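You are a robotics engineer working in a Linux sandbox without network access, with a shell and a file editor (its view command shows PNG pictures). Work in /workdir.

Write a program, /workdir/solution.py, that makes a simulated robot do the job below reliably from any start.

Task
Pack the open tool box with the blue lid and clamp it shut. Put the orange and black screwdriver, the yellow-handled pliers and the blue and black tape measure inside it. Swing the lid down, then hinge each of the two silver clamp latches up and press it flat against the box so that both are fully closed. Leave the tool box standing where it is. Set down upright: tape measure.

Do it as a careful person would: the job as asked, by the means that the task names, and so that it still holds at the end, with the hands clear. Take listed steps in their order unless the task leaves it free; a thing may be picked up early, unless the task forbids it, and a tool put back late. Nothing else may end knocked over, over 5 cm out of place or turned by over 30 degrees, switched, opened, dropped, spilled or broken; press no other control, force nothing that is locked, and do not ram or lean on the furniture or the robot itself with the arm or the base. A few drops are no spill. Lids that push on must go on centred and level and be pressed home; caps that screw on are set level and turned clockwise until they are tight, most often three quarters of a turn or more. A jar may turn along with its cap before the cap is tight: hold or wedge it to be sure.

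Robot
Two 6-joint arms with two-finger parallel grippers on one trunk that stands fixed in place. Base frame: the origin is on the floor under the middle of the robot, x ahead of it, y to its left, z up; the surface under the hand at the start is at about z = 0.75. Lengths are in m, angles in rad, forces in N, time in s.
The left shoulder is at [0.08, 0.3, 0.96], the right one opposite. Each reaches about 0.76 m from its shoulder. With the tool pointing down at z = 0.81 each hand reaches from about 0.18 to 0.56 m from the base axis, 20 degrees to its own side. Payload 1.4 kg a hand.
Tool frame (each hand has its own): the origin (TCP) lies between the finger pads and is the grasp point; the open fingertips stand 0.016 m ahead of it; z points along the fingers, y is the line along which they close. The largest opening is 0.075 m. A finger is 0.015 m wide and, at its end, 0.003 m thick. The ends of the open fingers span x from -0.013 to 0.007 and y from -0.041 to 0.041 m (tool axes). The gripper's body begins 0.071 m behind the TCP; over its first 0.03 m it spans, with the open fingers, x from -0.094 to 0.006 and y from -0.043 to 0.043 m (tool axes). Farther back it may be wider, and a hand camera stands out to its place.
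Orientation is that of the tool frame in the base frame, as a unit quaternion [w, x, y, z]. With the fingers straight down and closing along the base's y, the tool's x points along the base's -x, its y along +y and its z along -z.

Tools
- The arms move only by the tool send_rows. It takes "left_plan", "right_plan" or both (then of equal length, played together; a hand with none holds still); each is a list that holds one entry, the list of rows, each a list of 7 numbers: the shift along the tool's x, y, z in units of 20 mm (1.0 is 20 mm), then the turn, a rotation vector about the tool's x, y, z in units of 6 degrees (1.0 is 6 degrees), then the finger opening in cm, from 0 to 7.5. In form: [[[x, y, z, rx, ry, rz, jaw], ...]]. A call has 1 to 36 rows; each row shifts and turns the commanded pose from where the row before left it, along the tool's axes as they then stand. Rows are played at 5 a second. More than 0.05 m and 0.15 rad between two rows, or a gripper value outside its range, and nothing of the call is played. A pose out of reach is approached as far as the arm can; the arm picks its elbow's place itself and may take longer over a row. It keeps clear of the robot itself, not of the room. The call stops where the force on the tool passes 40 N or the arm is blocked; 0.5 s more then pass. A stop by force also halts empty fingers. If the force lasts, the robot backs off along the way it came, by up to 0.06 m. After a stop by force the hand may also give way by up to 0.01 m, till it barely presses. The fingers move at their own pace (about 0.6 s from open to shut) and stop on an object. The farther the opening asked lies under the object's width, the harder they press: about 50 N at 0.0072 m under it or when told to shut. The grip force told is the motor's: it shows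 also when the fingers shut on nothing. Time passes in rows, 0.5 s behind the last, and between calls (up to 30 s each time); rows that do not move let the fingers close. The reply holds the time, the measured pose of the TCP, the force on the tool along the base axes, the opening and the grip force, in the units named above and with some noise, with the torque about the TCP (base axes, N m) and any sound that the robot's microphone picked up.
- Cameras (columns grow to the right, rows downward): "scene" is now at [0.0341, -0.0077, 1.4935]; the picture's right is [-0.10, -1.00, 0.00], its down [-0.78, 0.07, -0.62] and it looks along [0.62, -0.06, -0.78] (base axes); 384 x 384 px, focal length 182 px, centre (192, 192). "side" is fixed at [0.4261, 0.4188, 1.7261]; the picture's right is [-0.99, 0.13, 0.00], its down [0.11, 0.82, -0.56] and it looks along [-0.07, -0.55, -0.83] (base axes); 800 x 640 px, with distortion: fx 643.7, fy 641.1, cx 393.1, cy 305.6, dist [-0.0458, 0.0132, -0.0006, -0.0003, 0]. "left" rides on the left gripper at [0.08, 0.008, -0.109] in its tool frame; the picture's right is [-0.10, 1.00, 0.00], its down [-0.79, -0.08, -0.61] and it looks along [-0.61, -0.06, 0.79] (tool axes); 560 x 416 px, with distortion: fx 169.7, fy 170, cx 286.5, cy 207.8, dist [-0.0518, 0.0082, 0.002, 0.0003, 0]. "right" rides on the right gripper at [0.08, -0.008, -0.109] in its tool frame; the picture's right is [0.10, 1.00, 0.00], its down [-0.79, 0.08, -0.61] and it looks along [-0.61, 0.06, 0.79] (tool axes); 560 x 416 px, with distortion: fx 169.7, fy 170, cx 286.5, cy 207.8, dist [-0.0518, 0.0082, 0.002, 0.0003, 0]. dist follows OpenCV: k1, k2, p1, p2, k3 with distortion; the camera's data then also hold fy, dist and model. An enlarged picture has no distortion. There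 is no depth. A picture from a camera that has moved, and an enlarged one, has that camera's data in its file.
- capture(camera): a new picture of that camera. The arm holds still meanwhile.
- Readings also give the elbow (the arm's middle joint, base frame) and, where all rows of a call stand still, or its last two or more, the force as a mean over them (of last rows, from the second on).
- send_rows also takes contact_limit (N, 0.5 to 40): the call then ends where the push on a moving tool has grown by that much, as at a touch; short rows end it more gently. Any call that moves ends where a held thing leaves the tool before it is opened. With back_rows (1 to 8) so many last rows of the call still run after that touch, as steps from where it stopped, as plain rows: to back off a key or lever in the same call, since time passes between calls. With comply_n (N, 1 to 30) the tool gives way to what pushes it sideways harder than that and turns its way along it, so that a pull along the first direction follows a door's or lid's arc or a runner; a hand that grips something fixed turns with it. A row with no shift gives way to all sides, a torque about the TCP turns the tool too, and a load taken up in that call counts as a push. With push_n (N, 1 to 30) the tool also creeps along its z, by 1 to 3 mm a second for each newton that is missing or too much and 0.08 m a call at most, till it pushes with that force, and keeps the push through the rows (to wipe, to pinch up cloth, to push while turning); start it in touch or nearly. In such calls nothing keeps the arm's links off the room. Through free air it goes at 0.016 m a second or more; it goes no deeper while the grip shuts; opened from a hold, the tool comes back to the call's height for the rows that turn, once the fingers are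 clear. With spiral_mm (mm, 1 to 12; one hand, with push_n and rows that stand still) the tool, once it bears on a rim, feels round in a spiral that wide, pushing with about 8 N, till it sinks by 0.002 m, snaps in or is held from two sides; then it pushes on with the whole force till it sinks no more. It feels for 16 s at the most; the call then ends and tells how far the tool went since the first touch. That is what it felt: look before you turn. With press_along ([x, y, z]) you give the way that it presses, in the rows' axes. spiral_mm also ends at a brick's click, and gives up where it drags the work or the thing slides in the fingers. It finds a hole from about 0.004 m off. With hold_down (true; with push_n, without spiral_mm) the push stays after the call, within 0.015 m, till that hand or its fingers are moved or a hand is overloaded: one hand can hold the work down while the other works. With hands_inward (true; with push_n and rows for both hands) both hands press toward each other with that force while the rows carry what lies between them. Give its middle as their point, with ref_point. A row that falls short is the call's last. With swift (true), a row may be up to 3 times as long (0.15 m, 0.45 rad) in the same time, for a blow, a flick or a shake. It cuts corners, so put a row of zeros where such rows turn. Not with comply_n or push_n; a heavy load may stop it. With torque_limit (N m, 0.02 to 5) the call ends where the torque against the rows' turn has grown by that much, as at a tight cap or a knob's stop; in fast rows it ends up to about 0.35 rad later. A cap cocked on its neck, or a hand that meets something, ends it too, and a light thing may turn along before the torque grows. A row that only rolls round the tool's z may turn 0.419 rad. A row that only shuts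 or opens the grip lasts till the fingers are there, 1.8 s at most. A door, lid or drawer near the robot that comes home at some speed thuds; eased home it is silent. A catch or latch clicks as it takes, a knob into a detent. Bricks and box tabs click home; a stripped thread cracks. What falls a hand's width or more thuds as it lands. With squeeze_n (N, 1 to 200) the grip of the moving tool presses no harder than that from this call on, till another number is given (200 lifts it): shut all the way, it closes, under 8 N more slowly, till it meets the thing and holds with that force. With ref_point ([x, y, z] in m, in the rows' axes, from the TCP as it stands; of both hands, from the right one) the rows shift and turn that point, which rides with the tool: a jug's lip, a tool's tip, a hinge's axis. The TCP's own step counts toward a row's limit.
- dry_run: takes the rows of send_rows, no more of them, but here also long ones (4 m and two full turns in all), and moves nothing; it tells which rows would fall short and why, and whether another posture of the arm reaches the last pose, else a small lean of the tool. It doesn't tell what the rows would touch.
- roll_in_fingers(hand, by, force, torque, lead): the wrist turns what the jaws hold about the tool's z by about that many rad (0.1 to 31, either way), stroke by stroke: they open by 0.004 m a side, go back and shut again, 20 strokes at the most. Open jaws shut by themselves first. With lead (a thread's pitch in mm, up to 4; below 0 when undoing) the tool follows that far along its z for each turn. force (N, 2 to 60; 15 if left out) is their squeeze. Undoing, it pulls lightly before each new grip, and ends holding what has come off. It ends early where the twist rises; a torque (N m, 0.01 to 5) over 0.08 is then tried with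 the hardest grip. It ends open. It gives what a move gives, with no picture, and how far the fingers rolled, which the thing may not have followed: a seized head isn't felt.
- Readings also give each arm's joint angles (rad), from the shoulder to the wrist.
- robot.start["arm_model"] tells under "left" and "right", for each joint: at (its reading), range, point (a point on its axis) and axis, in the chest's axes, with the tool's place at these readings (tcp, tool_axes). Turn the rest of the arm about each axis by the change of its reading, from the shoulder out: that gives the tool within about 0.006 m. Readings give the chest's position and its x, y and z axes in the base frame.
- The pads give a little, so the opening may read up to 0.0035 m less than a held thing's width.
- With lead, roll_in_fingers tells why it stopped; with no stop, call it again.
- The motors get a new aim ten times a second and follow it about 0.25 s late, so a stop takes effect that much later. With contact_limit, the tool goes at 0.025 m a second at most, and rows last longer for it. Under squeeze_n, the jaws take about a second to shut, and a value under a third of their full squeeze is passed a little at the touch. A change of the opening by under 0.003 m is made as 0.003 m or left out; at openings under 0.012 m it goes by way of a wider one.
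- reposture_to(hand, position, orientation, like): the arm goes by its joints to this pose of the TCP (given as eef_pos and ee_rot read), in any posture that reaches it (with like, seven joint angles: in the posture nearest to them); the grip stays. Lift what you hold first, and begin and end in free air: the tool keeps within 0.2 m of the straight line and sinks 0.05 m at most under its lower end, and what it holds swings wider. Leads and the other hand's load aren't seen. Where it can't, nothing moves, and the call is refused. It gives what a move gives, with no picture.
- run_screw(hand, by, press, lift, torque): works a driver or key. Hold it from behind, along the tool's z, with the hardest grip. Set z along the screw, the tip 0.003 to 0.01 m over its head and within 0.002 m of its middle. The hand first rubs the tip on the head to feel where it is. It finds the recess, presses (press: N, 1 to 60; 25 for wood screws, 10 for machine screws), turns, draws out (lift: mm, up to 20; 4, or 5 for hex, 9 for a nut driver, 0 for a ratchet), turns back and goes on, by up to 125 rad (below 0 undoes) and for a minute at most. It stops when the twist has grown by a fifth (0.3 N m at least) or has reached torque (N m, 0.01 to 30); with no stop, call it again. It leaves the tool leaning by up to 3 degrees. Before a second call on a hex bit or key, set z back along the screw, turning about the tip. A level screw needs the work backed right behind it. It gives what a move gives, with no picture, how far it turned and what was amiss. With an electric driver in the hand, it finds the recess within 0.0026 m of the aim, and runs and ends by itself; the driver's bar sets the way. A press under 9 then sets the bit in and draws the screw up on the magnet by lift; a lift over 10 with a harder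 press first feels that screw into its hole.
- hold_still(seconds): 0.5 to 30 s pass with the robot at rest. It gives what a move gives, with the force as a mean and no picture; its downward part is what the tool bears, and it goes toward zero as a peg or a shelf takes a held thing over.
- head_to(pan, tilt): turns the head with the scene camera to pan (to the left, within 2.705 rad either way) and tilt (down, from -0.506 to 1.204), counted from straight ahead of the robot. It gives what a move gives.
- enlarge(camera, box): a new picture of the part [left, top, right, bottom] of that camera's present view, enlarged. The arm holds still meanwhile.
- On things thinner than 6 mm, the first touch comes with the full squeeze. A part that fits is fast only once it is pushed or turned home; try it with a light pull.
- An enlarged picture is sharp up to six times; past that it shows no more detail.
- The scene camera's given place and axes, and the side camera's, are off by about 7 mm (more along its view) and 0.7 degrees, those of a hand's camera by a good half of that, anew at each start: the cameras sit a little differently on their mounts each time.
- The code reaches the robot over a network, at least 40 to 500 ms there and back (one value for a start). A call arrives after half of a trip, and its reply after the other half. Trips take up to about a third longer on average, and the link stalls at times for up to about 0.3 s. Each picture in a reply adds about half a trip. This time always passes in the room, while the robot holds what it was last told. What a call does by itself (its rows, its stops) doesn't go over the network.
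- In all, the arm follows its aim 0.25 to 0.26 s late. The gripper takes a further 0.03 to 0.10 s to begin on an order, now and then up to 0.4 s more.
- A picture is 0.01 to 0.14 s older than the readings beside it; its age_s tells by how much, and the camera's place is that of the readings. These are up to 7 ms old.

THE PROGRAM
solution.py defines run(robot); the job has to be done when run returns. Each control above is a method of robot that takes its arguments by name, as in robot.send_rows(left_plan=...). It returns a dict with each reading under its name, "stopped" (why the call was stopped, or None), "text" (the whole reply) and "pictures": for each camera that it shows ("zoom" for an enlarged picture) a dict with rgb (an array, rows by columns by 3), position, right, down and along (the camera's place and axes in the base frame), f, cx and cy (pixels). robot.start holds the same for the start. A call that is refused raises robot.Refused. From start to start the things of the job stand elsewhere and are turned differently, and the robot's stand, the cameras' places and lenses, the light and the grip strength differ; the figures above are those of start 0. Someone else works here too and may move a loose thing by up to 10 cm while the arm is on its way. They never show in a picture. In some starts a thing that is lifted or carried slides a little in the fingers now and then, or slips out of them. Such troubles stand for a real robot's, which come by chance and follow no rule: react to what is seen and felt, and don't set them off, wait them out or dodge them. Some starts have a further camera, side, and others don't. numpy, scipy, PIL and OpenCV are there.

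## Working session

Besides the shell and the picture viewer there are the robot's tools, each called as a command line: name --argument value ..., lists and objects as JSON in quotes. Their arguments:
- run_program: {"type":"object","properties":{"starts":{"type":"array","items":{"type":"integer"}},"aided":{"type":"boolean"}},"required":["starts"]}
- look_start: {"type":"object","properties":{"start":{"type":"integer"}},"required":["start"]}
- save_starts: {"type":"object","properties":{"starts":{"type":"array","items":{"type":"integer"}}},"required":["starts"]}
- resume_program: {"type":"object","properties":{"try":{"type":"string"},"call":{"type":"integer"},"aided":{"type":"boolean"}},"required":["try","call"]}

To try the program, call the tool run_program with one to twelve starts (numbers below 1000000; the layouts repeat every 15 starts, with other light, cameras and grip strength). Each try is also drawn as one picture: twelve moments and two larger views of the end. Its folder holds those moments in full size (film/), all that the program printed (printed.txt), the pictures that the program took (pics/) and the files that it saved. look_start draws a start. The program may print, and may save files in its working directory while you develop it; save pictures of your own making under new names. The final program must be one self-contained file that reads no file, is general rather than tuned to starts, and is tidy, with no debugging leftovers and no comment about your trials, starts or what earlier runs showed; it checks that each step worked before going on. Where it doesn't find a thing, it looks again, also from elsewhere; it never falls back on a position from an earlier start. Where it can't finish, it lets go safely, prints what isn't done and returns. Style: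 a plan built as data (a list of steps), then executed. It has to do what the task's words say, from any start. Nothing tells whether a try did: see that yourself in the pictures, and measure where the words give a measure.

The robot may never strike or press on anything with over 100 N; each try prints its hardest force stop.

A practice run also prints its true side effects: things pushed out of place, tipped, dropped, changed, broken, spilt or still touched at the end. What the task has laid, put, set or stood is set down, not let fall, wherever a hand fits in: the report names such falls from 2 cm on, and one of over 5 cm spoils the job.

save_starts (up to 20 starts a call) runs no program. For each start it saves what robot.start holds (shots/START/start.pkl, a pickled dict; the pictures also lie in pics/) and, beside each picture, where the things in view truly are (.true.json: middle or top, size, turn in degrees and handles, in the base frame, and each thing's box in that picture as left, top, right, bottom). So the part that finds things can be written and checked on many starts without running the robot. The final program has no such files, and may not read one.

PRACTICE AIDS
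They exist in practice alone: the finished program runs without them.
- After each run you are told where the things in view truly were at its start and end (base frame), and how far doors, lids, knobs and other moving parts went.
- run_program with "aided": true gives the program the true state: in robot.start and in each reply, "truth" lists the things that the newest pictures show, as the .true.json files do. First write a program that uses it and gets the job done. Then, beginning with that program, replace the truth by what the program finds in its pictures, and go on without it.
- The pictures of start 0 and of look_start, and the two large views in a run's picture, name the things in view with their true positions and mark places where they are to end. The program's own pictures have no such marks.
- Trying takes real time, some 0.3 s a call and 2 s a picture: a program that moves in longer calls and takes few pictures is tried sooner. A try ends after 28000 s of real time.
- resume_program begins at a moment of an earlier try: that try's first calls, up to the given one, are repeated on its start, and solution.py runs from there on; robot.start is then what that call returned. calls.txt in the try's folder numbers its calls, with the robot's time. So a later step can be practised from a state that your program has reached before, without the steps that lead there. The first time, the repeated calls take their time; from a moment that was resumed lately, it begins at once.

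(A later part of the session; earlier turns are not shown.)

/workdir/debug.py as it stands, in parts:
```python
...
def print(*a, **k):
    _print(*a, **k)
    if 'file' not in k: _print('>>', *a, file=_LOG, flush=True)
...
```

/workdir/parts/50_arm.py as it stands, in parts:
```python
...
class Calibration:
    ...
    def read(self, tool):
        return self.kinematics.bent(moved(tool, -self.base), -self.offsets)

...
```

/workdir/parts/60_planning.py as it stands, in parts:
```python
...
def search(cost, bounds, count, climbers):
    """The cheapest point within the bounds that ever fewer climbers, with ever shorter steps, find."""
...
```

```bash
cd /workdir && awk '/^\[4[5-9]/{p=1} p' runs/036_start3/log.txt | grep -v "grip 0.075\|find screw\|find pli" | sed -E 's/ +/ /g' | cut -c1-170 | head -42; echo; awk '/^\[4[5-9]/{p=1} p' runs/036_start1/log.txt | grep -v "grip 0.075\|find screw\|find pli" | sed -E 's/ +/ /g' | cut -c1-170 | head -24
```

```text
[45 129s] 021_scene.pkl box [ 0.62 -0.061] -43.9 lid 105 latches 90.0 90.0 
 TRUE box [ 0.622 -0.056] -45 | 105.0 | 90.0 | 90.0 | cros [-230 -200 15] y-90 t0 | plie [-237 199 8] y-90 t1 | tape [-231 0 33] y-90 t1
[45 129s] find tape measure True sup 0.62 n 86 (0, '[-231 0 0] y-91')
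[47 172s] 022_sight.pkl left sup 0.93 n 87 err [1. 1.7 0. ] [ 0.1 0. -0.1] 
[47 172s] follow True sup 0.70 n 119 0 [-231 0 -1] y-90
[51 175s] 023_sight.pkl left sup 0.84 n 89 err [ 0.2 -0.2 0.6] [ 0.2 0.1 -0.3] 
[51 175s] follow True sup 0.73 n 129 0 [-231 0 -1] y-90
[56 187s] grip 0 12 -> 0.0000
[57 188s] grip 0 200 -> 0.0000
>> topple: the fingers missed the tape measure
[61 198s] 024_scene.pkl box [ 0.621 -0.061] -43.9 lid 105 latches 90.0 90.0 
 TRUE box [ 0.622 -0.056] -45 | 105.0 | 90.0 | 90.0 | cros [-230 -200 15] y-90 t0 | plie [-237 199 8] y-90 t1 | tape [-221 7 33] y-91 t1
[61 198s] find tape measure True sup 0.59 n 81 (0, '[-221 7 0] y-92')
[61 198s] ===== put the tape measure in the box
[61 198s] PLAN tape measure grip 1 left rating 1.35 z [-0.46 0.4 -0.79] y [-0. -0.89 -0.45] rest [-121 -13 4] y180
[63 217s] 025_sight.pkl left sup 0.83 n 58 err [-1.3 1.7 0.9] [-0. -0.2 -0.2] 
[63 217s] follow True sup 0.67 n 123 0 [-223 6 2] y-91
[66 220s] 026_sight.pkl left sup 0.82 n 67 err [-3.3 0. -1.6] [ 0.1 -0.1 -0.1] 
[66 220s] follow True sup 0.60 n 127 0 [-222 5 -2] y-93
[73 233s] grip 0 12 -> 0.0125
[74 235s] grip 0 200 -> 0.0000
>> While trying to put the tape measure in the box: the fingers missed the tape measure.
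[78 243s] 027_scene.pkl box [ 0.624 -0.063] -43.9 lid 105 latches 90.0 90.0 
 TRUE box [ 0.626 -0.059] -45 | 105.0 | 90.0 | 90.0 | cros [-235 -201 15] y-90 t0 | plie [-242 198 8] y-90 t1 | tape [-216 13 33] y-90 t1
[78 243s] find tape measure True sup 0.67 n 67 (0, '[-217 13 0] y-90')
[78 243s] ===== put the tape measure in the box
[78 243s] PLAN tape measure grip 1 right rating 0.83 z [-0.52 0.4 -0.75] y [-0. -0.88 -0.47] rest [-116 -13 4] y-111
[80 264s] 028_sight.pkl right sup 0.87 n 68 err [ 1.6 -0.8 -1.3] [-0.2 0. -0. ] 
[80 264s] follow True sup 0.74 n 92 0 [-217 14 3] y-92
[84 268s] 029_sight.pkl right sup 0.79 n 58 err [ 0.1 0.1 -2.1] [0.1 0.2 0.2] 
[84 268s] follow True sup 0.71 n 94 0 [-216 14 0] y-92
[91 282s] grip 0 12 -> 0.0000
[92 283s] grip 0 200 -> 0.0000
>> While trying to put the tape measure in the box: the fingers missed the tape measure.
[96 294s] 030_scene.pkl box [ 0.624 -0.064] -43.9 lid 105 latches 90.0 90.0 
 TRUE box [ 0.626 -0.059] -45 | 105.0 | 90.0 | 90.0 | cros [-235 -201 15] y-90 t0 | plie [-242 198 8] y-90 t1 | tape [-216 27 33] y-90 t1
[96 294s] find tape measure True sup 0.71 n 66 (0, '[-217 27 0] y-90')
[96 294s] ===== put the tape measure in the box
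[96 294s] PLAN tape measure grip 1 left rating 0.94 z [-0.47 0.41 -0.78] y [-0. -0.88 -0.47] rest [-121 -12 4] y-179
[98 312s] 031_sight.pkl left sup 0.90 n 80 err [-1.1 1.4 0.7] [-0.1 -0.1 -0.2] 
[98 312s] follow True sup 0.80 n 111 0 [-219 26 3] y-90
[102 316s] 032_sight.pkl left sup 0.82 n 66 err [-3.5 -0.8 -1.9] [ 0.1 -0.1 -0.2] 

[45 120s] 021_scene.pkl box [ 0.586 -0.094] -45.5 lid 105 latches 90.0 90.0 
 TRUE box [ 0.587 -0.092] -45 | 105.0 | 90.0 | 90.0 | cros [-230 -200 15] y-90 t0 | plie [-238 200 8] y-90 t1 | tape [-231 0 33] y-90 t1
[45 120s] find tape measure True sup 0.68 n 88 (0, '[-231 -2 0] y-90')
[47 146s] 022_sight.pkl right sup 0.89 n 65 err [-0.4 0.7 0.7] [-0.1 -0. 0.2] 
[47 146s] follow True sup 0.60 n 124 0 [-231 1 2] y-92
[52 151s] 023_sight.pkl right sup 0.89 n 47 err [ 1.3 -0.7 0.3] [-0. 0.1 -0. ] 
[52 151s] follow True sup 0.65 n 130 0 [-231 1 2] y-91
[57 162s] grip 0 12 -> 0.0000
[58 164s] grip 0 200 -> 0.0000
>> topple: the fingers missed the tape measure
[62 174s] 024_scene.pkl box [ 0.586 -0.094] -45.5 lid 105 latches 90.0 90.0 
 TRUE box [ 0.587 -0.092] -45 | 105.0 | 90.0 | 90.0 | cros [-230 -200 15] y-90 t0 | plie [-238 200 8] y-90 t1 | tape [-230 9 33] y-90 t1
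[62 174s] find tape measure True sup 0.64 n 88 (0, '[-230 8 0] y-89')
[62 174s] ===== put the tape measure in the box
[62 174s] PLAN tape measure grip 0 left rating 0.93 z [-0.35 0.32 -0.88] y [-0. -0.94 -0.34] rest [-129 -20 4] y-178
[64 193s] 025_sight.pkl left sup 0.86 n 65 err [ 0.2 1.4 -0.8] [-0.2 -0.1 0. ] 
[64 193s] follow True sup 0.67 n 135 0 [-232 7 -1] y-89
[67 196s] 026_sight.pkl left sup 0.64 n 69 err [ 0.3 0.8 -0.5] [-0.1 -0. 0. ] 
[67 196s] follow True sup 0.69 n 131 0 [-230 8 -2] y-91
[77 210s] grip 0 12 -> 0.0411
[78 211s] grip 0 200 -> 0.0316
[80 212s] 027_sight.pkl left sup 0.74 n 39 err [-1.7 0.5 -3.1] [0.1 0. 0. ] INHAND off [-2. 3. -3.] tilt 17 vs 16 yaw -136 vs -135
[82 219s] 028_sight.pkl left sup 0.94 n 98 err [ 1.6 1.6 -1.9] [0.3 0.3 0. ] INHAND off [ 1. 0. -5.] tilt 3 vs 2 yaw 137 vs 138
[87 223s] 029_sight.pkl left sup 0.94 n 105 err [ 1.4 1.9 -2.2] [0.2 0.3 0. ] INHAND off [ 1. -0. -5.] tilt 2 vs 0 yaw 137 vs 137
```

```bash
cd /workdir && cat > t46.py <<'E'
import re,glob,numpy as np
from collections import Counter
rows=[]
for f in sorted(glob.glob('runs/0[23]*/log.txt')):
    if f<'runs/024': continue
    L=open(f).read().split('\n'); last=''
    for i,l in enumerate(L):
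        k=re.search(r'TRUE.*tape (\[.*?\] y\S+ t\S+)',l)
        if k: last=re.sub(' +',' ',k[1])
        m=re.search(r'PLAN tape measure grip (\d) (\w+) rating (\S+) z \[(.*?)\] y \[(.*?)\] rest \[(.*?)\] y(\S+)',l)
        if not m or 't9' in last or 't8' in last: continue
        y=np.array(m[5].split(),float); z=np.array(m[4].split(),float)
        j=i+1; g=''; tr=''
        while j<len(L) and '=====' not in L[j]:
            k=re.search(r'grip 0 (12|200) -> (\S+)',L[j])
            if k: g+=' '+k[2][3:]
            if L[j].startswith('>>'): tr=L[j].split(': ')[-1][:30]
            j+=1
        rows.append((m[1],abs(round(np.degrees(np.arcsin(y[2])))),f[5:-8],m[2][0],m[3],round(np.degrees(np.arcsin(z[0]))),g,last,tr))
for r in sorted(rows):
    if r[0]=='1' or r[-1] and 'lost' not in r[-1] or '231' not in r[-2]: print(*r)
print(Counter((r[0],r[1]) for r in rows))
E
python3 t46.py
```

```text
0 1 027_start15 r 1.39 -5  321 317 [-100 -17 37] y-162 t1 
0 1 035_start123 l 0.92 -21  322 320 [-132 -19 37] y-155 t1 
0 3 025_start14 l 1.18 -22  320 316 [-271 -5 33] y-95 t1 
0 9 027_start35 r 0.98 -20  328 322 [-257 -28 33] y-89 t1 
0 13 026_start13 l 1.33 -22  322 318 [-248 0 33] y-93 t1 
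0 19 035_start112 l 1.31 -23  409 325 [-234 -40 33] y-98 t1 
0 20 025_start13 l 0.48 -24  386 316 [-222 2 33] y-96 t1 
0 20 025_start13 l 1.06 -18  318 [-231 0 33] y-90 t1 the held thing left the tool; 
0 20 025_start14 l 0.87 -23  406 316 000 [-231 1 33] y-90 t1 the held thing left the tool; 
0 20 025_start21 r 1.16 1  [-231 -1 33] y-90 t1 the hand does not find the tap
0 20 026_start13 l 1.11 -17  410 316 316 [-231 0 33] y-90 t1 something is in the way of the
0 20 035_start156 r 0.91 -1  402 331 [-228 -1 33] y-89 t1 
0 20 036_start1 l 0.93 -20  411 316 [-230 9 33] y-90 t1 >> RESULT True 1 -> 1 [(4, Tru
1 10 035_start123 l 1.25 -25  346 322 000 [-108 -32 37] y-144 t1 the left hand lost what it hel
1 27 036_start3 l 1.35 -27  125 000 [-221 7 33] y-91 t1 the fingers missed the tape me
1 28 036_start3 l 0.93 -27  163 000 [-216 31 33] y-90 t1 the fingers missed the tape me
1 28 036_start3 l 0.94 -28  148 000 [-216 27 33] y-90 t1 the fingers missed the tape me
1 28 036_start3 r 0.68 -35  000 000 [-216 34 33] y-90 t1 >> RESULT True 1 -> 1 [(0, np.
1 28 036_start3 r 0.83 -31  000 000 [-216 13 33] y-90 t1 the fingers missed the tape me
Counter({('0', 20): 38, ('1', 28): 4, ('0', 1): 2, ('0', 19): 2, ('0', 3): 1, ('0', 13): 1, ('0', 9): 1, ('1', 10): 1, ('1', 27): 1})
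```

```bash
cd /workdir && ls && wc -l parts/*.py && cat build.sh && cat parts/20_models.py
```

```text
__pycache__
a.txt
b.txt
brief.py
brief.sh
build.sh
bundle.py
cal.py
debug.py
dev.py
e1.py
fault.py
fault1.py
fault2.py
latchset.py
lg.sh
mont.py
o1.txt
o2.txt
off.py
ov.py
parts
pics
rect.py
runs
shots
show.py
show_truth.py
solution.py
src
start0
sub.py
t.py
t10.py
t11.py
t12.py
t13.py
t14.py
t15.py
t16.py
t17.py
t18.py
t19.py
t2.py
t20.py
t21.py
t22.py
t23.py
t24.py
t25.py
t26.py
t27.py
t28.py
t29.py
t3.py
t30.py
t31.py
t32.py
t33.py
t34.py
t35.py
t36.py
t37.py
t38.py
t39.py
t4.py
t40.py
t41.py
t42.py
t43.py
t44.py
t45.py
t46.py
t5.py
t6.py
t7.py
t8.py
t9.py
tapeset.pk
tapeset.py
tapev.npy
tile.py
tmp_a.png
v
v.png
    7 parts/00_head.py
  154 parts/10_geometry.py
  197 parts/20_models.py
  223 parts/30_vision.py
  124 parts/40_reach.py
  242 parts/50_arm.py
  306 parts/60_planning.py
  157 parts/70_scene.py
  300 parts/80_job.py
 1710 total
#!/bin/bash
# ./build.sh [debug [extra files]]
cd /workdir; cat parts/*.py > solution.py
if [ "$1" = debug ]; then shift; cat debug.py "$@" >> solution.py; fi
python3 -m py_compile solution.py && wc -l solution.py


# ---------------------------------------------------------------------------------------------
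# Shapes. Each thing has its origin on the surface that it rests on, x along it and z up.
# ---------------------------------------------------------------------------------------------

TABLE = 0.75
WIDE, HOVER = 0.075, 0.04
FULL_GAPE = 25 * DEG

# The tool box: x along it, y from the latches to the hinge.
BOX_X, BOX_Y, RIM, WALL = 0.2, 0.1, 0.123, 0.004
LID_THICK, LID_OPEN = 0.054, 105 * DEG
LATCH_X, LATCH_WIDTH, LATCH_OPEN, LATCH_RAISED = 0.112, 0.04, 90 * DEG, 13 * DEG
WALLS = ([((-BOX_X, BOX_X), ys, (0, RIM)) for ys in ((-BOX_Y, WALL - BOX_Y), (BOX_Y - WALL, BOX_Y))]
         + [(xs, (-BOX_Y, BOX_Y), (0, RIM)) for xs in ((-BOX_X, WALL - BOX_X), (BOX_X - WALL, BOX_X))])


def lid_frame(angle):
    """On the hinge; the lid lies along -y, and z points out of its top."""
    return shift(0, 0.102, 0.124) @ turn(-X, angle)


def latch_frame(side, angle):
    """On a latch's pin; the latch lies along z, and y points to its inner face."""
    return shift(side * LATCH_X, -0.105, 0.091) @ turn(X, angle)


BODY = block((-BOX_X, BOX_X), (-BOX_Y, BOX_Y), (0, RIM), 'dark')
LID = block((-BOX_X, BOX_X), (-0.202, -0.002), (0, LID_THICK), 'blue')
LATCH = block((-0.02, 0.02), (-0.011, -0.008), (0.004, 0.05), 'light')
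LATCH_IN_DETAIL = [block((-0.019, 0.019), (-0.011, -0.0085), (-0.002, 0.0485), 'light'),
                   block((-0.019, 0.019), (-0.011, 0), (0.0455, 0.0485), 'light'),
                   block((-0.0145, 0.0145), (-0.0225, -0.011), (0.046, 0.049), 'light')]


def tool_box(lid, latches):
    """The box's solids in its own frame; latches maps each side, -1 or 1, to that latch's angle."""
    return [BODY, LID.placed(lid_frame(lid))] + [LATCH.placed(latch_frame(*latch)) for latch in latches.items()]


@dataclass(frozen=True, eq=False)
class Grip:
    """A place on a thing for the fingers, and what holding it there makes of the thing."""
    spot: np.ndarray    # the pose between the fingertips, which close along its y
    seat: np.ndarray    # the same on the thing as it is held
    outcome: int        # which of its shapes the thing has when held
    width: float        # between the closed fingers
    opening: float      # of the fingers, on the way in
    leeway: tuple       # how far the hand may lean sideways, be twisted, and lie off the spot
    rock: float         # how far the thing may lean sideways as it is set down
    drawback: float = 0.0
    slant: float = 0.0  # of the way in, from straight down about the spot's y
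    tilt: float = 45 * DEG  # how far the hand may point off that way

    @property
    def loose(self):
        return min(self.width + 0.016, self.opening)

    @property
    def above(self):
        """From the spot to where the way in begins."""
        return shift(HOVER * np.tan(self.slant), 0, HOVER)


@dataclass(frozen=True, eq=False)
class Shape:
    """One way in which a thing can lie."""
    solids: list
    mark: tuple         # the colour that gives it away, and the middle of that colour
    balls: np.ndarray   # rows of (x, y, z, radius) of balls that cover it
    grips: list         # the first is the best one to pack it by
    boxy: bool = False  # whether it is tall, with flat sides
    fallen: bool = False

    @property
    def crowding(self):
        """How much of the margin round the hand may be given up to get at it."""
        return 0.007 if self.fallen else 0


@dataclass(frozen=True, eq=False)
class Thing:
    name: str
    shapes: list        # the first is the one that it is packed in
    berth: tuple        # the stretches of x and y in the box that are kept for it


@dataclass(frozen=True, eq=False)
class Body:
    """A thing's shape at a pose, or at each of a stack of poses."""
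    shape: Shape
    pose: np.ndarray

    def carried(self, frame):
        return Body(self.shape, frame @ self.pose)

    def solids(self):
        return [solid.placed(self.pose) for solid in self.shape.solids]

    def balls(self):
        return carry(self.pose, self.shape.balls[:, :3]), self.shape.balls[:, 3]


def screwdriver():
    solids = [rod([(x, 0, 0.0155, radius) for x, radius in sections], colour) for colour, sections in (
        ('orange', [(-0.055, 0.007), (-0.051, 0.013), (-0.045, 0.016), (-0.038, 0.0163)]),
        ('dark', [(-0.038, 0.0163), (0.002, 0.0163), (0.027, 0.0128)]),
        ('orange', [(0.027, 0.0125), (0.045, 0.013), (0.051, 0.009)]),
        (None, [(0.051, 0.003), (0.152, 0.003)]))]
    balls = np.array([(x, 0, 0.0155, 0.017) for x in (-0.038, -0.012, 0.014, 0.038)]
                     + [(x, 0, 0.0155, 0.007) for x in (0.065, 0.085, 0.105, 0.125, 0.146)])
    handle = shift(z=0.0155)
    grip = Grip(handle, handle, 0, 0.032, 0.06, (16 * DEG, 30 * DEG, 0.02), 25 * DEG)
    return Shape(solids, ('orange', (0, 0, 0.016)), balls, [grip])


def pliers(gape):
    """Pliers that stand open by an angle. Held by both handles they shut; held by one they may fall open."""
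    def half(side, angle):
        return shift(0.044) @ turn(Z, -side * angle / 2) @ shift(-0.044)

    solids, balls, grips = [], [], []
    for side in (-1, 1):
        frame = half(side, gape)
        parts = [rod([(x, side * y, 0.008, radius) for x, y, radius in sections], 'yellow') for sections in (
            [(-0.088, 0.0215, 0.0045), (-0.084, 0.0217, 0.006), (-0.04, 0.021, 0.0063)],
            [(-0.04, 0.021, 0.0063), (-0.01, 0.0175, 0.0065), (0.013, 0.0135, 0.007)])]
        solids += [part.placed(frame) for part in parts + [block((0.016, 0.085), (-0.011, 0.011), (0.002, 0.013))]]
        cover = np.array([(x, side * 0.019, 0.008, 0.009) for x in (-0.08, -0.06, -0.04, -0.02, 0)]
                         + [(x, -side * 0.003, 0.008, 0.011) for x in (0.03, 0.053, 0.075)])
        balls.append(np.column_stack([carry(frame, cover[:, :3]), cover[:, 3]]))
        handle = shift(-0.015, side * 0.018, 0.008) @ turn(Z, -side * 6.5 * DEG)
        grips.append(Grip(frame @ handle, half(side, FULL_GAPE) @ handle, -1, 0.014, 0.028,
                          (20 * DEG, 10 * DEG, 0.006), 14 * DEG, drawback=0.4))
    # The wider they gape, the nearer to the joint the fingers have to go to get round both handles.
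    along, width = (np.interp(gape, [0, FULL_GAPE], ends) for ends in ([-0.015, 0.003], [0.052, 0.047]))
    x, _, z = carry(half(1, gape), [along, width / 2, 0.008])[0]
    both = Grip(shift(x, 0, z), shift(along, 0, z), 0, width, WIDE, (4 * DEG, 8 * DEG, 0.002), 20 * DEG)
    return Shape(solids, ('yellow', (-0.038, 0, 0.008)), np.vstack(balls), [both] + grips)


def tape_measure():
    """Its shapes: upright, and lying on either side. One side's blue disc bears a label, the other's a clip."""
    def profile(inset):
        return [(inset - 0.035, inset), (0.0365 - inset, inset), (0.0365 - inset, 0.02),
                *arc(0.0005, 0.0315, 0.037 - inset, 0, 180)]

    def face(side):
        """The parts of a disc that lie beside, above and below what covers its middle."""
        x, z = np.array(arc(0, 0, 0.0275, step=3)).T
        parts = (x < -0.019, x > 0.019, z < -0.011, z > 0.011) if side < 0 else (x < -0.01, x > 0.0125, z < -0.021)
        return [slab(list(zip(x[part] - 0.0015, z[part] + 0.034)), (side * 0.0165, side * 0.0175), 'azure')
                for part in parts]

    case = [Solid([(x, side * y, z) for side in (-1, 1) for y, inset in ((0.012, 0), (0.0165, 0.0045))
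                   for x, z in profile(inset)], 'dark'),
            rod([(0.037, 0, 0, 0.009), (0.039, 0, 0, 0.007)], 'azure').placed(shift(z=0.0315) @ turn(Y, -54 * DEG))]
    balls = np.array([(x, 0, z, 0.022) for x in (-0.018, 0.018) for z in (0.016, 0.044)])
    grips = [Grip(shift(z=z), shift(z=z), 0, 0.033, WIDE, (lean * DEG, 0, 0.006), 4 * DEG, drawback)
             for z, lean, drawback in ((0.04, 20, 0), (0.05, 28, 0.4))]
    # While it stands, the lower halves of the discs are in the shade.
    discs = [slab(arc(-0.001, 0.0335, 0.0285, first, first + 180), (side * 0.0165, side * 0.019), colour)
             for side in (-1, 1) for first, colour in ((0, 'azure'), (180, None))]
    shapes = [Shape(case + discs, ('azure', (0, 0, 0.04)), balls, grips, boxy=True)]
    for side in (-1, 1):
        laid = shift(0, side * 0.0335, 0.016) @ turn(X, side * 90 * DEG)
        ends, flat = facing([0, -side * 0.008, 0.023], side * Y, Z), shift(z=0.006)
        grips = [Grip(laid @ ends, ends, 0, 0.0715, WIDE, (3 * DEG, 0, 0.002), DEG, slant=45 * DEG, tilt=12 * DEG),
                 Grip(flat, flat, len(shapes), 0.066, WIDE, (10 * DEG, 0, 0.002), 4 * DEG, drawback=1)]
        shapes.append(Shape([solid.placed(laid) for solid in case + face(side)], ('azure', (0, 0, 0.033)),
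                            np.column_stack([carry(laid, balls[:, :3]), balls[:, 3]]), grips, boxy=True, fallen=True))
    return shapes


THINGS = (Thing('screwdriver', [screwdriver()], ((-0.06, 0.16), (0.03, 0.08))),
          Thing('pliers', [pliers(gape) for gape in np.linspace(0, FULL_GAPE, 7)], ((-0.06, 0.14), (-0.07, 0.015))),
          Thing('tape measure', tape_measure(), ((-0.19, -0.085), (-0.055, 0.035))))


def fingers(opening):
    """The two fingers in the tool frame: wedges, straight on the camera's side and slanted on the other."""
    sections = [[(x, opening / 2 + y, z) for x in xs for y in (0.0004, thickness)] for z, xs, thickness in (
        (0.016, (0.0048, -0.0053), 0.0032), (0.0046, (0.0033, -0.0169), 0.0056),
        (-0.03, (0.0067, -0.038), 0.0129), (-0.05, (0.008, -0.08), 0.024))]
    return [Solid(np.vstack(sections[k:k + 2]) * [1, side, 1], colour)
            for side in (-1, 1) for k, colour in enumerate(('dark', 'dark', None))]


def hand_screens(tool, opening):
    """What a hand hides from its own camera, with a little to spare."""
    parts = [Solid([(x, side * (opening / 2 + y), z) for y, z, xs in (
        (-0.003, 0.02, (0.009, -0.008)), (0.006, 0.02, (0.009, -0.008)),
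        (-0.003, -0.066, (0.009, -0.09)), (0.034, -0.06, (0.009, -0.09))) for x in xs]) for side in (-1, 1)]
    parts += [block((-0.095, 0.004), (-0.048, 0.048), (-0.105, -0.052)),
              block((-0.076, -0.012), (-0.032, 0.032), (-0.22, -0.1))]
    return [part.placed(tool) for part in parts]
```

```bash
cd /workdir && cat parts/00_head.py parts/60_planning.py
```

```text
"""Packs a screwdriver, pliers and a tape measure into a tool box, shuts the lid and clamps both latches.

The head's camera finds the box and the things. Grasps and paths are searched for among those that the
arms can reach with room to spare. The joints are soft and their readings are off, so before each
delicate move the hand's own camera takes its bearings on the box. The job is a list of steps, each
with a check; a step whose check fails is taken up again from a fresh look.
"""


# ---------------------------------------------------------------------------------------------
# Planning
# ---------------------------------------------------------------------------------------------

def search(cost, bounds, count, climbers):
    """The cheapest point within the bounds that ever fewer climbers, with ever shorter steps, find."""
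    low, high = np.array(bounds, float).T
    points = RANDOM.uniform(low, high, (count, len(low)))
    costs = cost(points)
    for stride, keep in zip(np.geomspace(0.15, 0.008, 14), np.geomspace(climbers, 2, 14).astype(int)):
        points = points[np.argsort(costs)[:keep], None]
        steps = RANDOM.normal(size=(keep, max(12, 3 * climbers // keep), len(low)))
        steps[:, 0] = 0
        tries = np.clip(points + stride * (high - low) * steps, low, high)
        costs = cost(tries.reshape(-1, len(low))).reshape(keep, -1)
        points, costs = tries[np.arange(keep), costs.argmin(axis=1)], costs.min(axis=1)
    return points[costs.argmin()]


def shortfall(*ratings):
    """A cost that grows as ratings fall below ample."""
    return sum(np.maximum(1.4 - rating, 0) ** 2 for rating in ratings)


def span(first, second):
    """How far apart two poses are, with a turn of 1 rad counting as 0.17 m."""
    by, spin = difference(first, second)
    return np.sqrt(dot(by, by) + 0.17 ** 2 * dot(spin, spin))


def evenly(path, spacing):
    """The same path with poses that are all about a given span apart."""
    marks = np.append(0, span(path[:-1], path[1:]).cumsum())
    places = np.interp(np.linspace(0, marks[-1], 4 + int(marks[-1] / spacing)), marks, np.arange(len(path)))
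    last = np.minimum(places.astype(int), len(path) - 2)
    return nudged(path[last], *((places - last)[:, None] * step for step in difference(path[last], path[last + 1])))


def eased(path, strain):
    """A path as an elastic band: its poses move, by turns, to where they are less strained."""
    for stride in np.geomspace(0.012, 0.002, 30):
        for first in (1, 2):
            free = np.arange(first, len(path) - 1, 2)
            steps = stride * RANDOM.normal(size=(12, len(free), 6))
            steps[0] = 0
            tries = nudged(path[free], steps[..., :3], 6 * steps[..., 3:])
            tension = sum((span(tries, path[free + side]) / 0.036) ** 4 for side in (-1, 1))
            path[free] = tries[(strain(tries) + tension).argmin(axis=0), np.arange(len(free))]
    return path


def route(arm, start, goal, scene, opening, load=None, but=None):
    """Poses that lead from start to goal: up and out, across above the table's clutter, down and in.

    A load keeps away from the table's edge, so that it could not fall to the floor.
    """
    obstacles, share = scene.obstacles(but), np.linspace(0, 1, 16)[1:, None]

    def paths(points):
        first, last = (nudged(end, part[:, :3], part[:, 3:] @ np.eye(3)[:2])[:, None]
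                       for end, part in ((start, points[:, :5]), (goal, points[:, 5:10])))
        by, spin = difference(first, last)
        long_way, turned = points[:, None, 13:14] > 0.8, share ** np.exp(points[:, None, 14:])
        spin = spin * np.where(long_way, 1 - 2 * np.pi / np.linalg.norm(spin + 1e-9, axis=2, keepdims=True), 1)
        across = nudged(first, share * by + np.sin(np.pi * share) * points[:, None, 10:13], turned * spin)
        legs = [nudged(a, *(share[2::3] * d for d in difference(a, b))) for a, b in ((start, first), (last, goal))]
        return np.concatenate([np.broadcast_to(start, first.shape), legs[0], across, legs[1]], axis=1)

    def strain(poses):
        away = np.min([np.linalg.norm((poses - end)[..., :2, 3], axis=-1) for end in (start, goal)], axis=0)
        ground = TABLE + np.clip(away - 0.03, 0, 0.07)
        room = np.minimum(arm.room(poses, obstacles, opening, load, ground[..., None]), poses[..., 2, 3] - ground)
        costs = shortfall(arm.margin(poses) / 0.15, room / 0.025) + 4 * shortfall(room / 0.01)
        if load:
            middle = load.carried(poses).balls()[0].mean(axis=-2)
            bounce = 0.07 + 0.25 * (middle[..., 2] - TABLE)
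            costs += caution * np.maximum(bounce - scene.table_around(middle), 0) ** 2
        return costs

    def cost(points):
        poses = paths(points)
        poses, spans = poses[:, 1:], span(poses[:, :-1], poses[:, 1:])
        return (strain(poses) * (1 + spans / 0.03) / 2 + 12 * spans).sum(axis=1)

    via = [(-0.06, 0.06), (-0.06, 0.06), (0, 0.2), (-0.35, 0.35), (-0.35, 0.35)]
    bounds = via + via + [(-0.12, 0.12), (-0.12, 0.12), (0, 0.12), (0, 1), (-1.2, 1.2)]
    for climbers, caution in ((24 if load else 12, 600), (24, 300), (48, 100)):
        path = paths(search(cost, bounds, 25 * climbers, climbers)[None])[0]
        path = eased(evenly(path, 0.025), strain)
        poses = evenly(path, 0.008)
        spares = (arm.margin(poses) - 0.03, 0.02), (arm.room(poses, obstacles, opening, load), 0.005)
        if all(spare.min() > min(spare[[0, -1]].min() - leeway, 0) for spare, leeway in spares):
            return path[1:]
    raise Trouble(f'there is no clear way for the {arm.side} arm')


def plan_views(arm, box, solids, obstacles, count):
    """A round of roomy poses from which the hand's camera sees the box, in postures as unlike as can be."""
    spots, pitch, roll, spin = np.split(RANDOM.uniform(
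        [-0.36, -0.3, 0.1, -0.9, -0.7, -2.5], [0.2, 0.15, 0.33, 0.3, 0.7, 2.5], (20000, 6)), [3, 4, 5], axis=1)
    tools = pose(carry(box, spots)) @ turn(Y, pitch[:, 0]) @ turn(X, roll[:, 0]) @ turn(Z, spin[:, 0]) @ DOWN
    corners = np.vstack([solid.corners for solid in solids[:2]])
    right, down, along = np.moveaxis(carry(inverse(tools @ arm.mount) @ box, corners), -1, 0)
    in_view = (np.abs(right) < 1.5 * along) & (down < 0.5 * along) & (down > -1.15 * along)
    tools = tools[(in_view.mean(axis=1) > 0.8) & (arm.margin(tools) > 0.3) & (tools[:, 0, 3] > 0.28)]
    tools = np.array([arm.pose, *tools[arm.room(tools, obstacles, WIDE) > 0.04]])
    joints = arm.kinematics.joints(tools) * [2, 2, 2, 1, 1, 0.5]
    apart = np.linalg.norm(joints - joints[:, None], axis=2)
    chosen = [0, 1 + apart[0, 1:].argmin()]
    while len(chosen) <= count:
        chosen.append(1 + apart[chosen[1:], 1:].min(axis=0).argmax())
    for k in range(1, count):
        chosen[k:] = sorted(chosen[k:], key=apart[chosen[k - 1]].__getitem__)
    return tools[chosen[1:]]


def grasps(shape, grip, points):
    """The tool's pose from a grip's spot as it closes, and as it holds, from (flip, tilt, lean, twist, along)."""
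    flip, tilt, lean, twist, along = points[:, :5].T
    height, hand = grip.spot[2, 3], turn(Y, grip.slant + tilt) @ turn(Z, flip) @ shift(z=0.016) @ DOWN
    if shape.boxy:
        # Flat sides line up with the pads, so the closing fingers rock the thing onto its outer edge.
        edge = shift(y=-np.sign(lean) * grip.width / 2, z=-height)
        return shift(along) @ edge @ turn(X, lean) @ inverse(edge) @ hand, shift(along) @ hand
    # The lower fingertip goes down to the table, and the closing fingers take out all but a little of the twist.
    depth = height - 0.005 * np.abs(np.sin(tilt)) - grip.opening / 2 * np.abs(np.sin(lean))
    hand = turn(X, lean) @ shift(z=-depth / np.cos(lean)) @ hand
    return [shift(along) @ turn(Z, angle) @ hand for angle in (twist, np.clip(twist, -8 * DEG, 8 * DEG))]


@dataclass
class Transfer:
    """A way to move a thing."""
    arm: Arm
    grip: Grip
    load: Body           # the thing in the tool's frame, once it is held
    grasp: np.ndarray    # the tool's pose, from the grip's spot, as the fingers close
    release: np.ndarray  # the tool's pose as they open
    rating: float
    cost: float


def plan_transfer(thing, body, grip, arm, flip, tilt, obstacles, area, bounds, merit):
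    """The best grasp of a body, together with a resting pose within bounds in the area's frame.

    tilt: bounds of the hand's tilt, as shares of what the grip allows. For a body without a pose, any grasp will do.
    merit(resting) gives a further rating and a cost.
    """
    limits = [(flip, flip), grip.tilt * np.array(tilt), *((-most, most) for most in grip.leeway),
              *bounds, (-4, 4), (-grip.rock, grip.rock)]
    dislikes = np.array([0, 0.25, 0.1, 0.25, 0.1, 0, 0, 0, 0.05])
    dislikes /= np.array([1, grip.tilt, *grip.leeway, 1, 1, 1, grip.rock]) ** 2 + 1e-12
    outcome = thing.shapes[grip.outcome]
    lifts = shift(z=HOVER * np.arange(3))[:, None]

    def judge(points):
        grasp, held = grasps(body.shape, grip, points)
        x, y, yaw, rock = points[:, 5:].T
        resting = Body(outcome, area @ shift(x, y) @ turn(Z, yaw))
        rocked = grip.seat @ turn(X, rock)
        centres, radii = Body(outcome, rocked @ inverse(grip.seat)).balls()
        sink = (outcome.balls[:, 2] - radii).min() - (centres[..., 2] - radii).min(axis=1)
        release = shift(z=sink) @ resting.pose @ rocked @ held
        rest_rating, rest_cost = merit(resting)
        ratings = [(arm.rating(lifts @ release, obstacles, grip.loose) + [[0], [0], [0.3]]).min(axis=0),
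                   clearance(*resting.carried(lifts).balls(), obstacles).min(axis=0) / 0.015,
                   arm.margin(moved(release, 0.12 * Z)) / 0.25 + 0.7, rest_rating]
        if body.pose is not None:
            ample = 0.006 if body.shape.boxy else 0.015
            tools = body.pose @ grip.spot @ np.array([grasp, grip.above @ grasp])
            ratings.append(arm.rating(tools, obstacles, grip.opening, ample, body.shape.crowding).min(axis=0))
        cost = shortfall(*ratings) + points ** 2 @ dislikes + (sink / 0.03) ** 2 + rest_cost + grip.drawback
        return inverse(grip.seat @ held), grasp, release, np.min(ratings, axis=0), cost

    best = search(lambda points: judge(points)[-1], limits, count=6000, climbers=120)
    in_hand, *others = (value[0] for value in judge(best[None]))
    return Transfer(arm, grip, Body(outcome, in_hand), *others)


def first_workable(transfers, thing, scene):
    """The first of the transfers that is within reach and has clear ways to the thing and on with it."""
    for transfer in transfers:
        arm, grip = transfer.arm, transfer.grip
        above = scene.bodies[thing].pose @ grip.spot @ grip.above @ transfer.grasp
        if transfer.rating > 0:
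            with suppress(Trouble):
                route(arm, arm.rest, above, scene, grip.opening)
                route(arm, above, moved(transfer.release, HOVER * Z), scene, grip.width, transfer.load, thing)
                return transfer
    return None


def plan_packing(arms, thing, scene, later, setbacks, untouched):
    """A transfer into the box or, where no grasp serves both ends, to the table for a better grasp.

    later: the things whose berths are to stay free. setbacks: the arms and grips that have gone wrong with it.
    An untouched thing may also be set down again close to where it lies.
    """
    body, obstacles, box = scene.bodies[thing], scene.obstacles(thing), scene.box
    reserved = [Obstacle(box, *other.berth, (-RIM, RIM)) for other in later]

    def options(start, grips, area, stretches, merit, tilts=((-1, 1),)):
        transfers = [plan_transfer(thing, start, grip, arm, flip, tilt, obstacles, area, bounds, merit)
                     for grip, arm, flip, tilt, bounds in product(grips, arms, (0, np.pi), tilts, stretches)]
        for transfer in transfers:
            transfer.cost += 0.5 * setbacks.count((transfer.arm, transfer.grip))
        return sorted(transfers, key=lambda transfer: transfer.cost)

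    def in_box(resting):
        centres, radii = resting.balls()
        off_berth = (centres.mean(axis=1) - carry(box, [*np.mean(thing.berth, axis=1), 0]))[:, :2]
        within = -(scene.beyond_walls(centres) + radii).max(axis=1)
        rating = np.minimum(1.2 + clearance(centres, radii, reserved) / 0.02, within / 0.015)
        return rating, 40 * dot(off_berth, off_berth)

    floor, inside = box @ shift(z=WALL), [[(-BOX_X, BOX_X), (-BOX_Y, BOX_Y)]]
    packing_grips = [grip for grip in body.shape.grips if grip.outcome == 0]
    direct = first_workable(options(body, packing_grips, floor, inside, in_box), thing, scene)
    if direct and direct.rating > 0.5 and direct.cost < 2:
        return direct

    @cache
    def ways_on(shape):
        """Grasps by which a thing on the table could be stood up or, if it need not be, be packed."""
        if shape.fallen:
            return options(Body(shape, None), shape.grips[:1], box, [in_front], on_table)
        tilts = (-1, -0.5), (-0.25, 0.25), (0.5, 1)
        return options(Body(shape, None), shape.grips[:1], floor, inside, in_box, tilts)[:8]

    def on_table(resting):
        sequels = ways_on(resting.shape if resting.shape.fallen else thing.shapes[0])
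        grip = resting.shape.grips[0]
        spots = resting.pose @ grip.spot @ np.array([np.eye(4), grip.above])[:, None]
        onward = [np.minimum(sequel.rating, sequel.arm.rating(spots @ sequel.grasp, obstacles, WIDE).min(axis=0))
                  - (sequel.cost - sequels[0].cost) for sequel in sequels]
        centres, radii = resting.balls()
        return np.minimum(np.max(onward, axis=0), 0.4 + (scene.table_around(centres) - radii).min(axis=1) / 0.03), 0

    ideal = ways_on(thing.shapes[0])[0]
    if direct and direct.cost < ideal.cost + 0.7:
        return direct
    if not direct and ideal.rating < 0.1:
        raise NoRoom(f'there is no room in the box for the {thing.name}')
    in_front = [(-0.26, 0.12), (-0.32, -0.13)]
    close_by = carry(inverse(box), body.pose[:3, 3])[0, :2, None] + [-0.08, 0.08]
    stretches = [in_front, close_by] if untouched and not scene.inside(thing) else [in_front]
    staged = first_workable(options(body, body.shape.grips, box, stretches, on_table), thing, scene)
    if not (direct or staged):
        raise Trouble(f'there is no way to move the {thing.name}')
    return staged if staged and (not direct or staged.cost + 0.7 < direct.cost) else direct


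def plan_sweep(arms, poses, choices, bounds, obstacles, opening):
    """The arm and the run of poses, from a family poses(points), that has most reach and room.

    A point begins with one of the choices; its other numbers lie within bounds, best in their middle.
    """
    def best(arm, choice):
        def cost(points):
            off_middle = (points[:, len(choice):] - np.mean(bounds, axis=1)) / np.ptp(bounds, axis=1)
            return shortfall(arm.rating(poses(points), obstacles, opening).min(axis=1)) + dot(off_middle, off_middle)

        point = search(cost, [*zip(choice, choice), *bounds], count=100, climbers=4)[None]
        return cost(point)[0], arm, poses(point)[0]

    _, arm, sweep = min((best(arm, choice) for arm in arms for choice in choices), key=lambda option: option[0])
    if arm.rating(sweep, obstacles, opening).min() < 0:
        raise Trouble('neither arm can get there')
    return arm, sweep


def by_fingertip(tip, flip):
    """The pose of a wide open hand whose lower fingertip has a given pose, with y toward the upper one."""
    return tip @ shift(0, WIDE / 2, -0.016) @ turn(Z, flip)


def lid_sweep(box, lid, points):
    """Open fingers astride an end of the lid, from its angle down, from (end, flip, slant, dip, radius).

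    The lid comes to rest on the lower finger, whose tip ends just above the box's rim.
    """
    end, flip, slant, dip, radius = points.T[..., None]
    gap = (WIDE - LID_THICK) / 2
    angles = np.linspace(lid, (gap + 0.004) / radius[:, 0], 13, axis=1)
    spot = shift(end * (BOX_X - 0.02), -radius, -gap) @ turn(Z, np.pi / 2 + end * (np.pi / 2 - slant))
    tips = lid_frame(angles) @ spot @ turn(Y, dip * np.cos(angles)) @ facing(np.zeros(3), X, Y)
    return box @ by_fingertip(tips, flip)


def lifting_sweep(box, side, latch, points):
    """A pinch on the edges of a latch that swings it up, from (flip, first pitch, last pitch, yaw)."""
    flip, first, last, yaw = points.T[..., None]
    share = np.linspace(0, 1, 7)
    spots = carry(latch_frame(side, latch + share * (LATCH_RAISED - latch)), [0, -0.0095, 0.045])[:, 0]
    return (box @ pose(spots) @ turn(Z, yaw) @ turn(-X, first + share * (last - first))
            @ facing(-0.007 * Y, Y, -Z) @ turn(Z, flip))


def clamping_sweep(box, side, points):
    """The lower fingertip slides in under a raised latch's lip while the upper one goes over the lid."""
    flip, pitch = points.T[..., None]
    ys, zs, flatter = np.array([(-0.175, 0.114, 5), (-0.148, 0.114, 5), (-0.134, 0.12, 5), (-0.119, 0.128, 0)]).T
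    tips = shift(side * LATCH_X, ys, zs) @ turn(-X, pitch - flatter * DEG) @ facing(np.zeros(3), Y, -X)
    return box @ by_fingertip(tips, flip)
```

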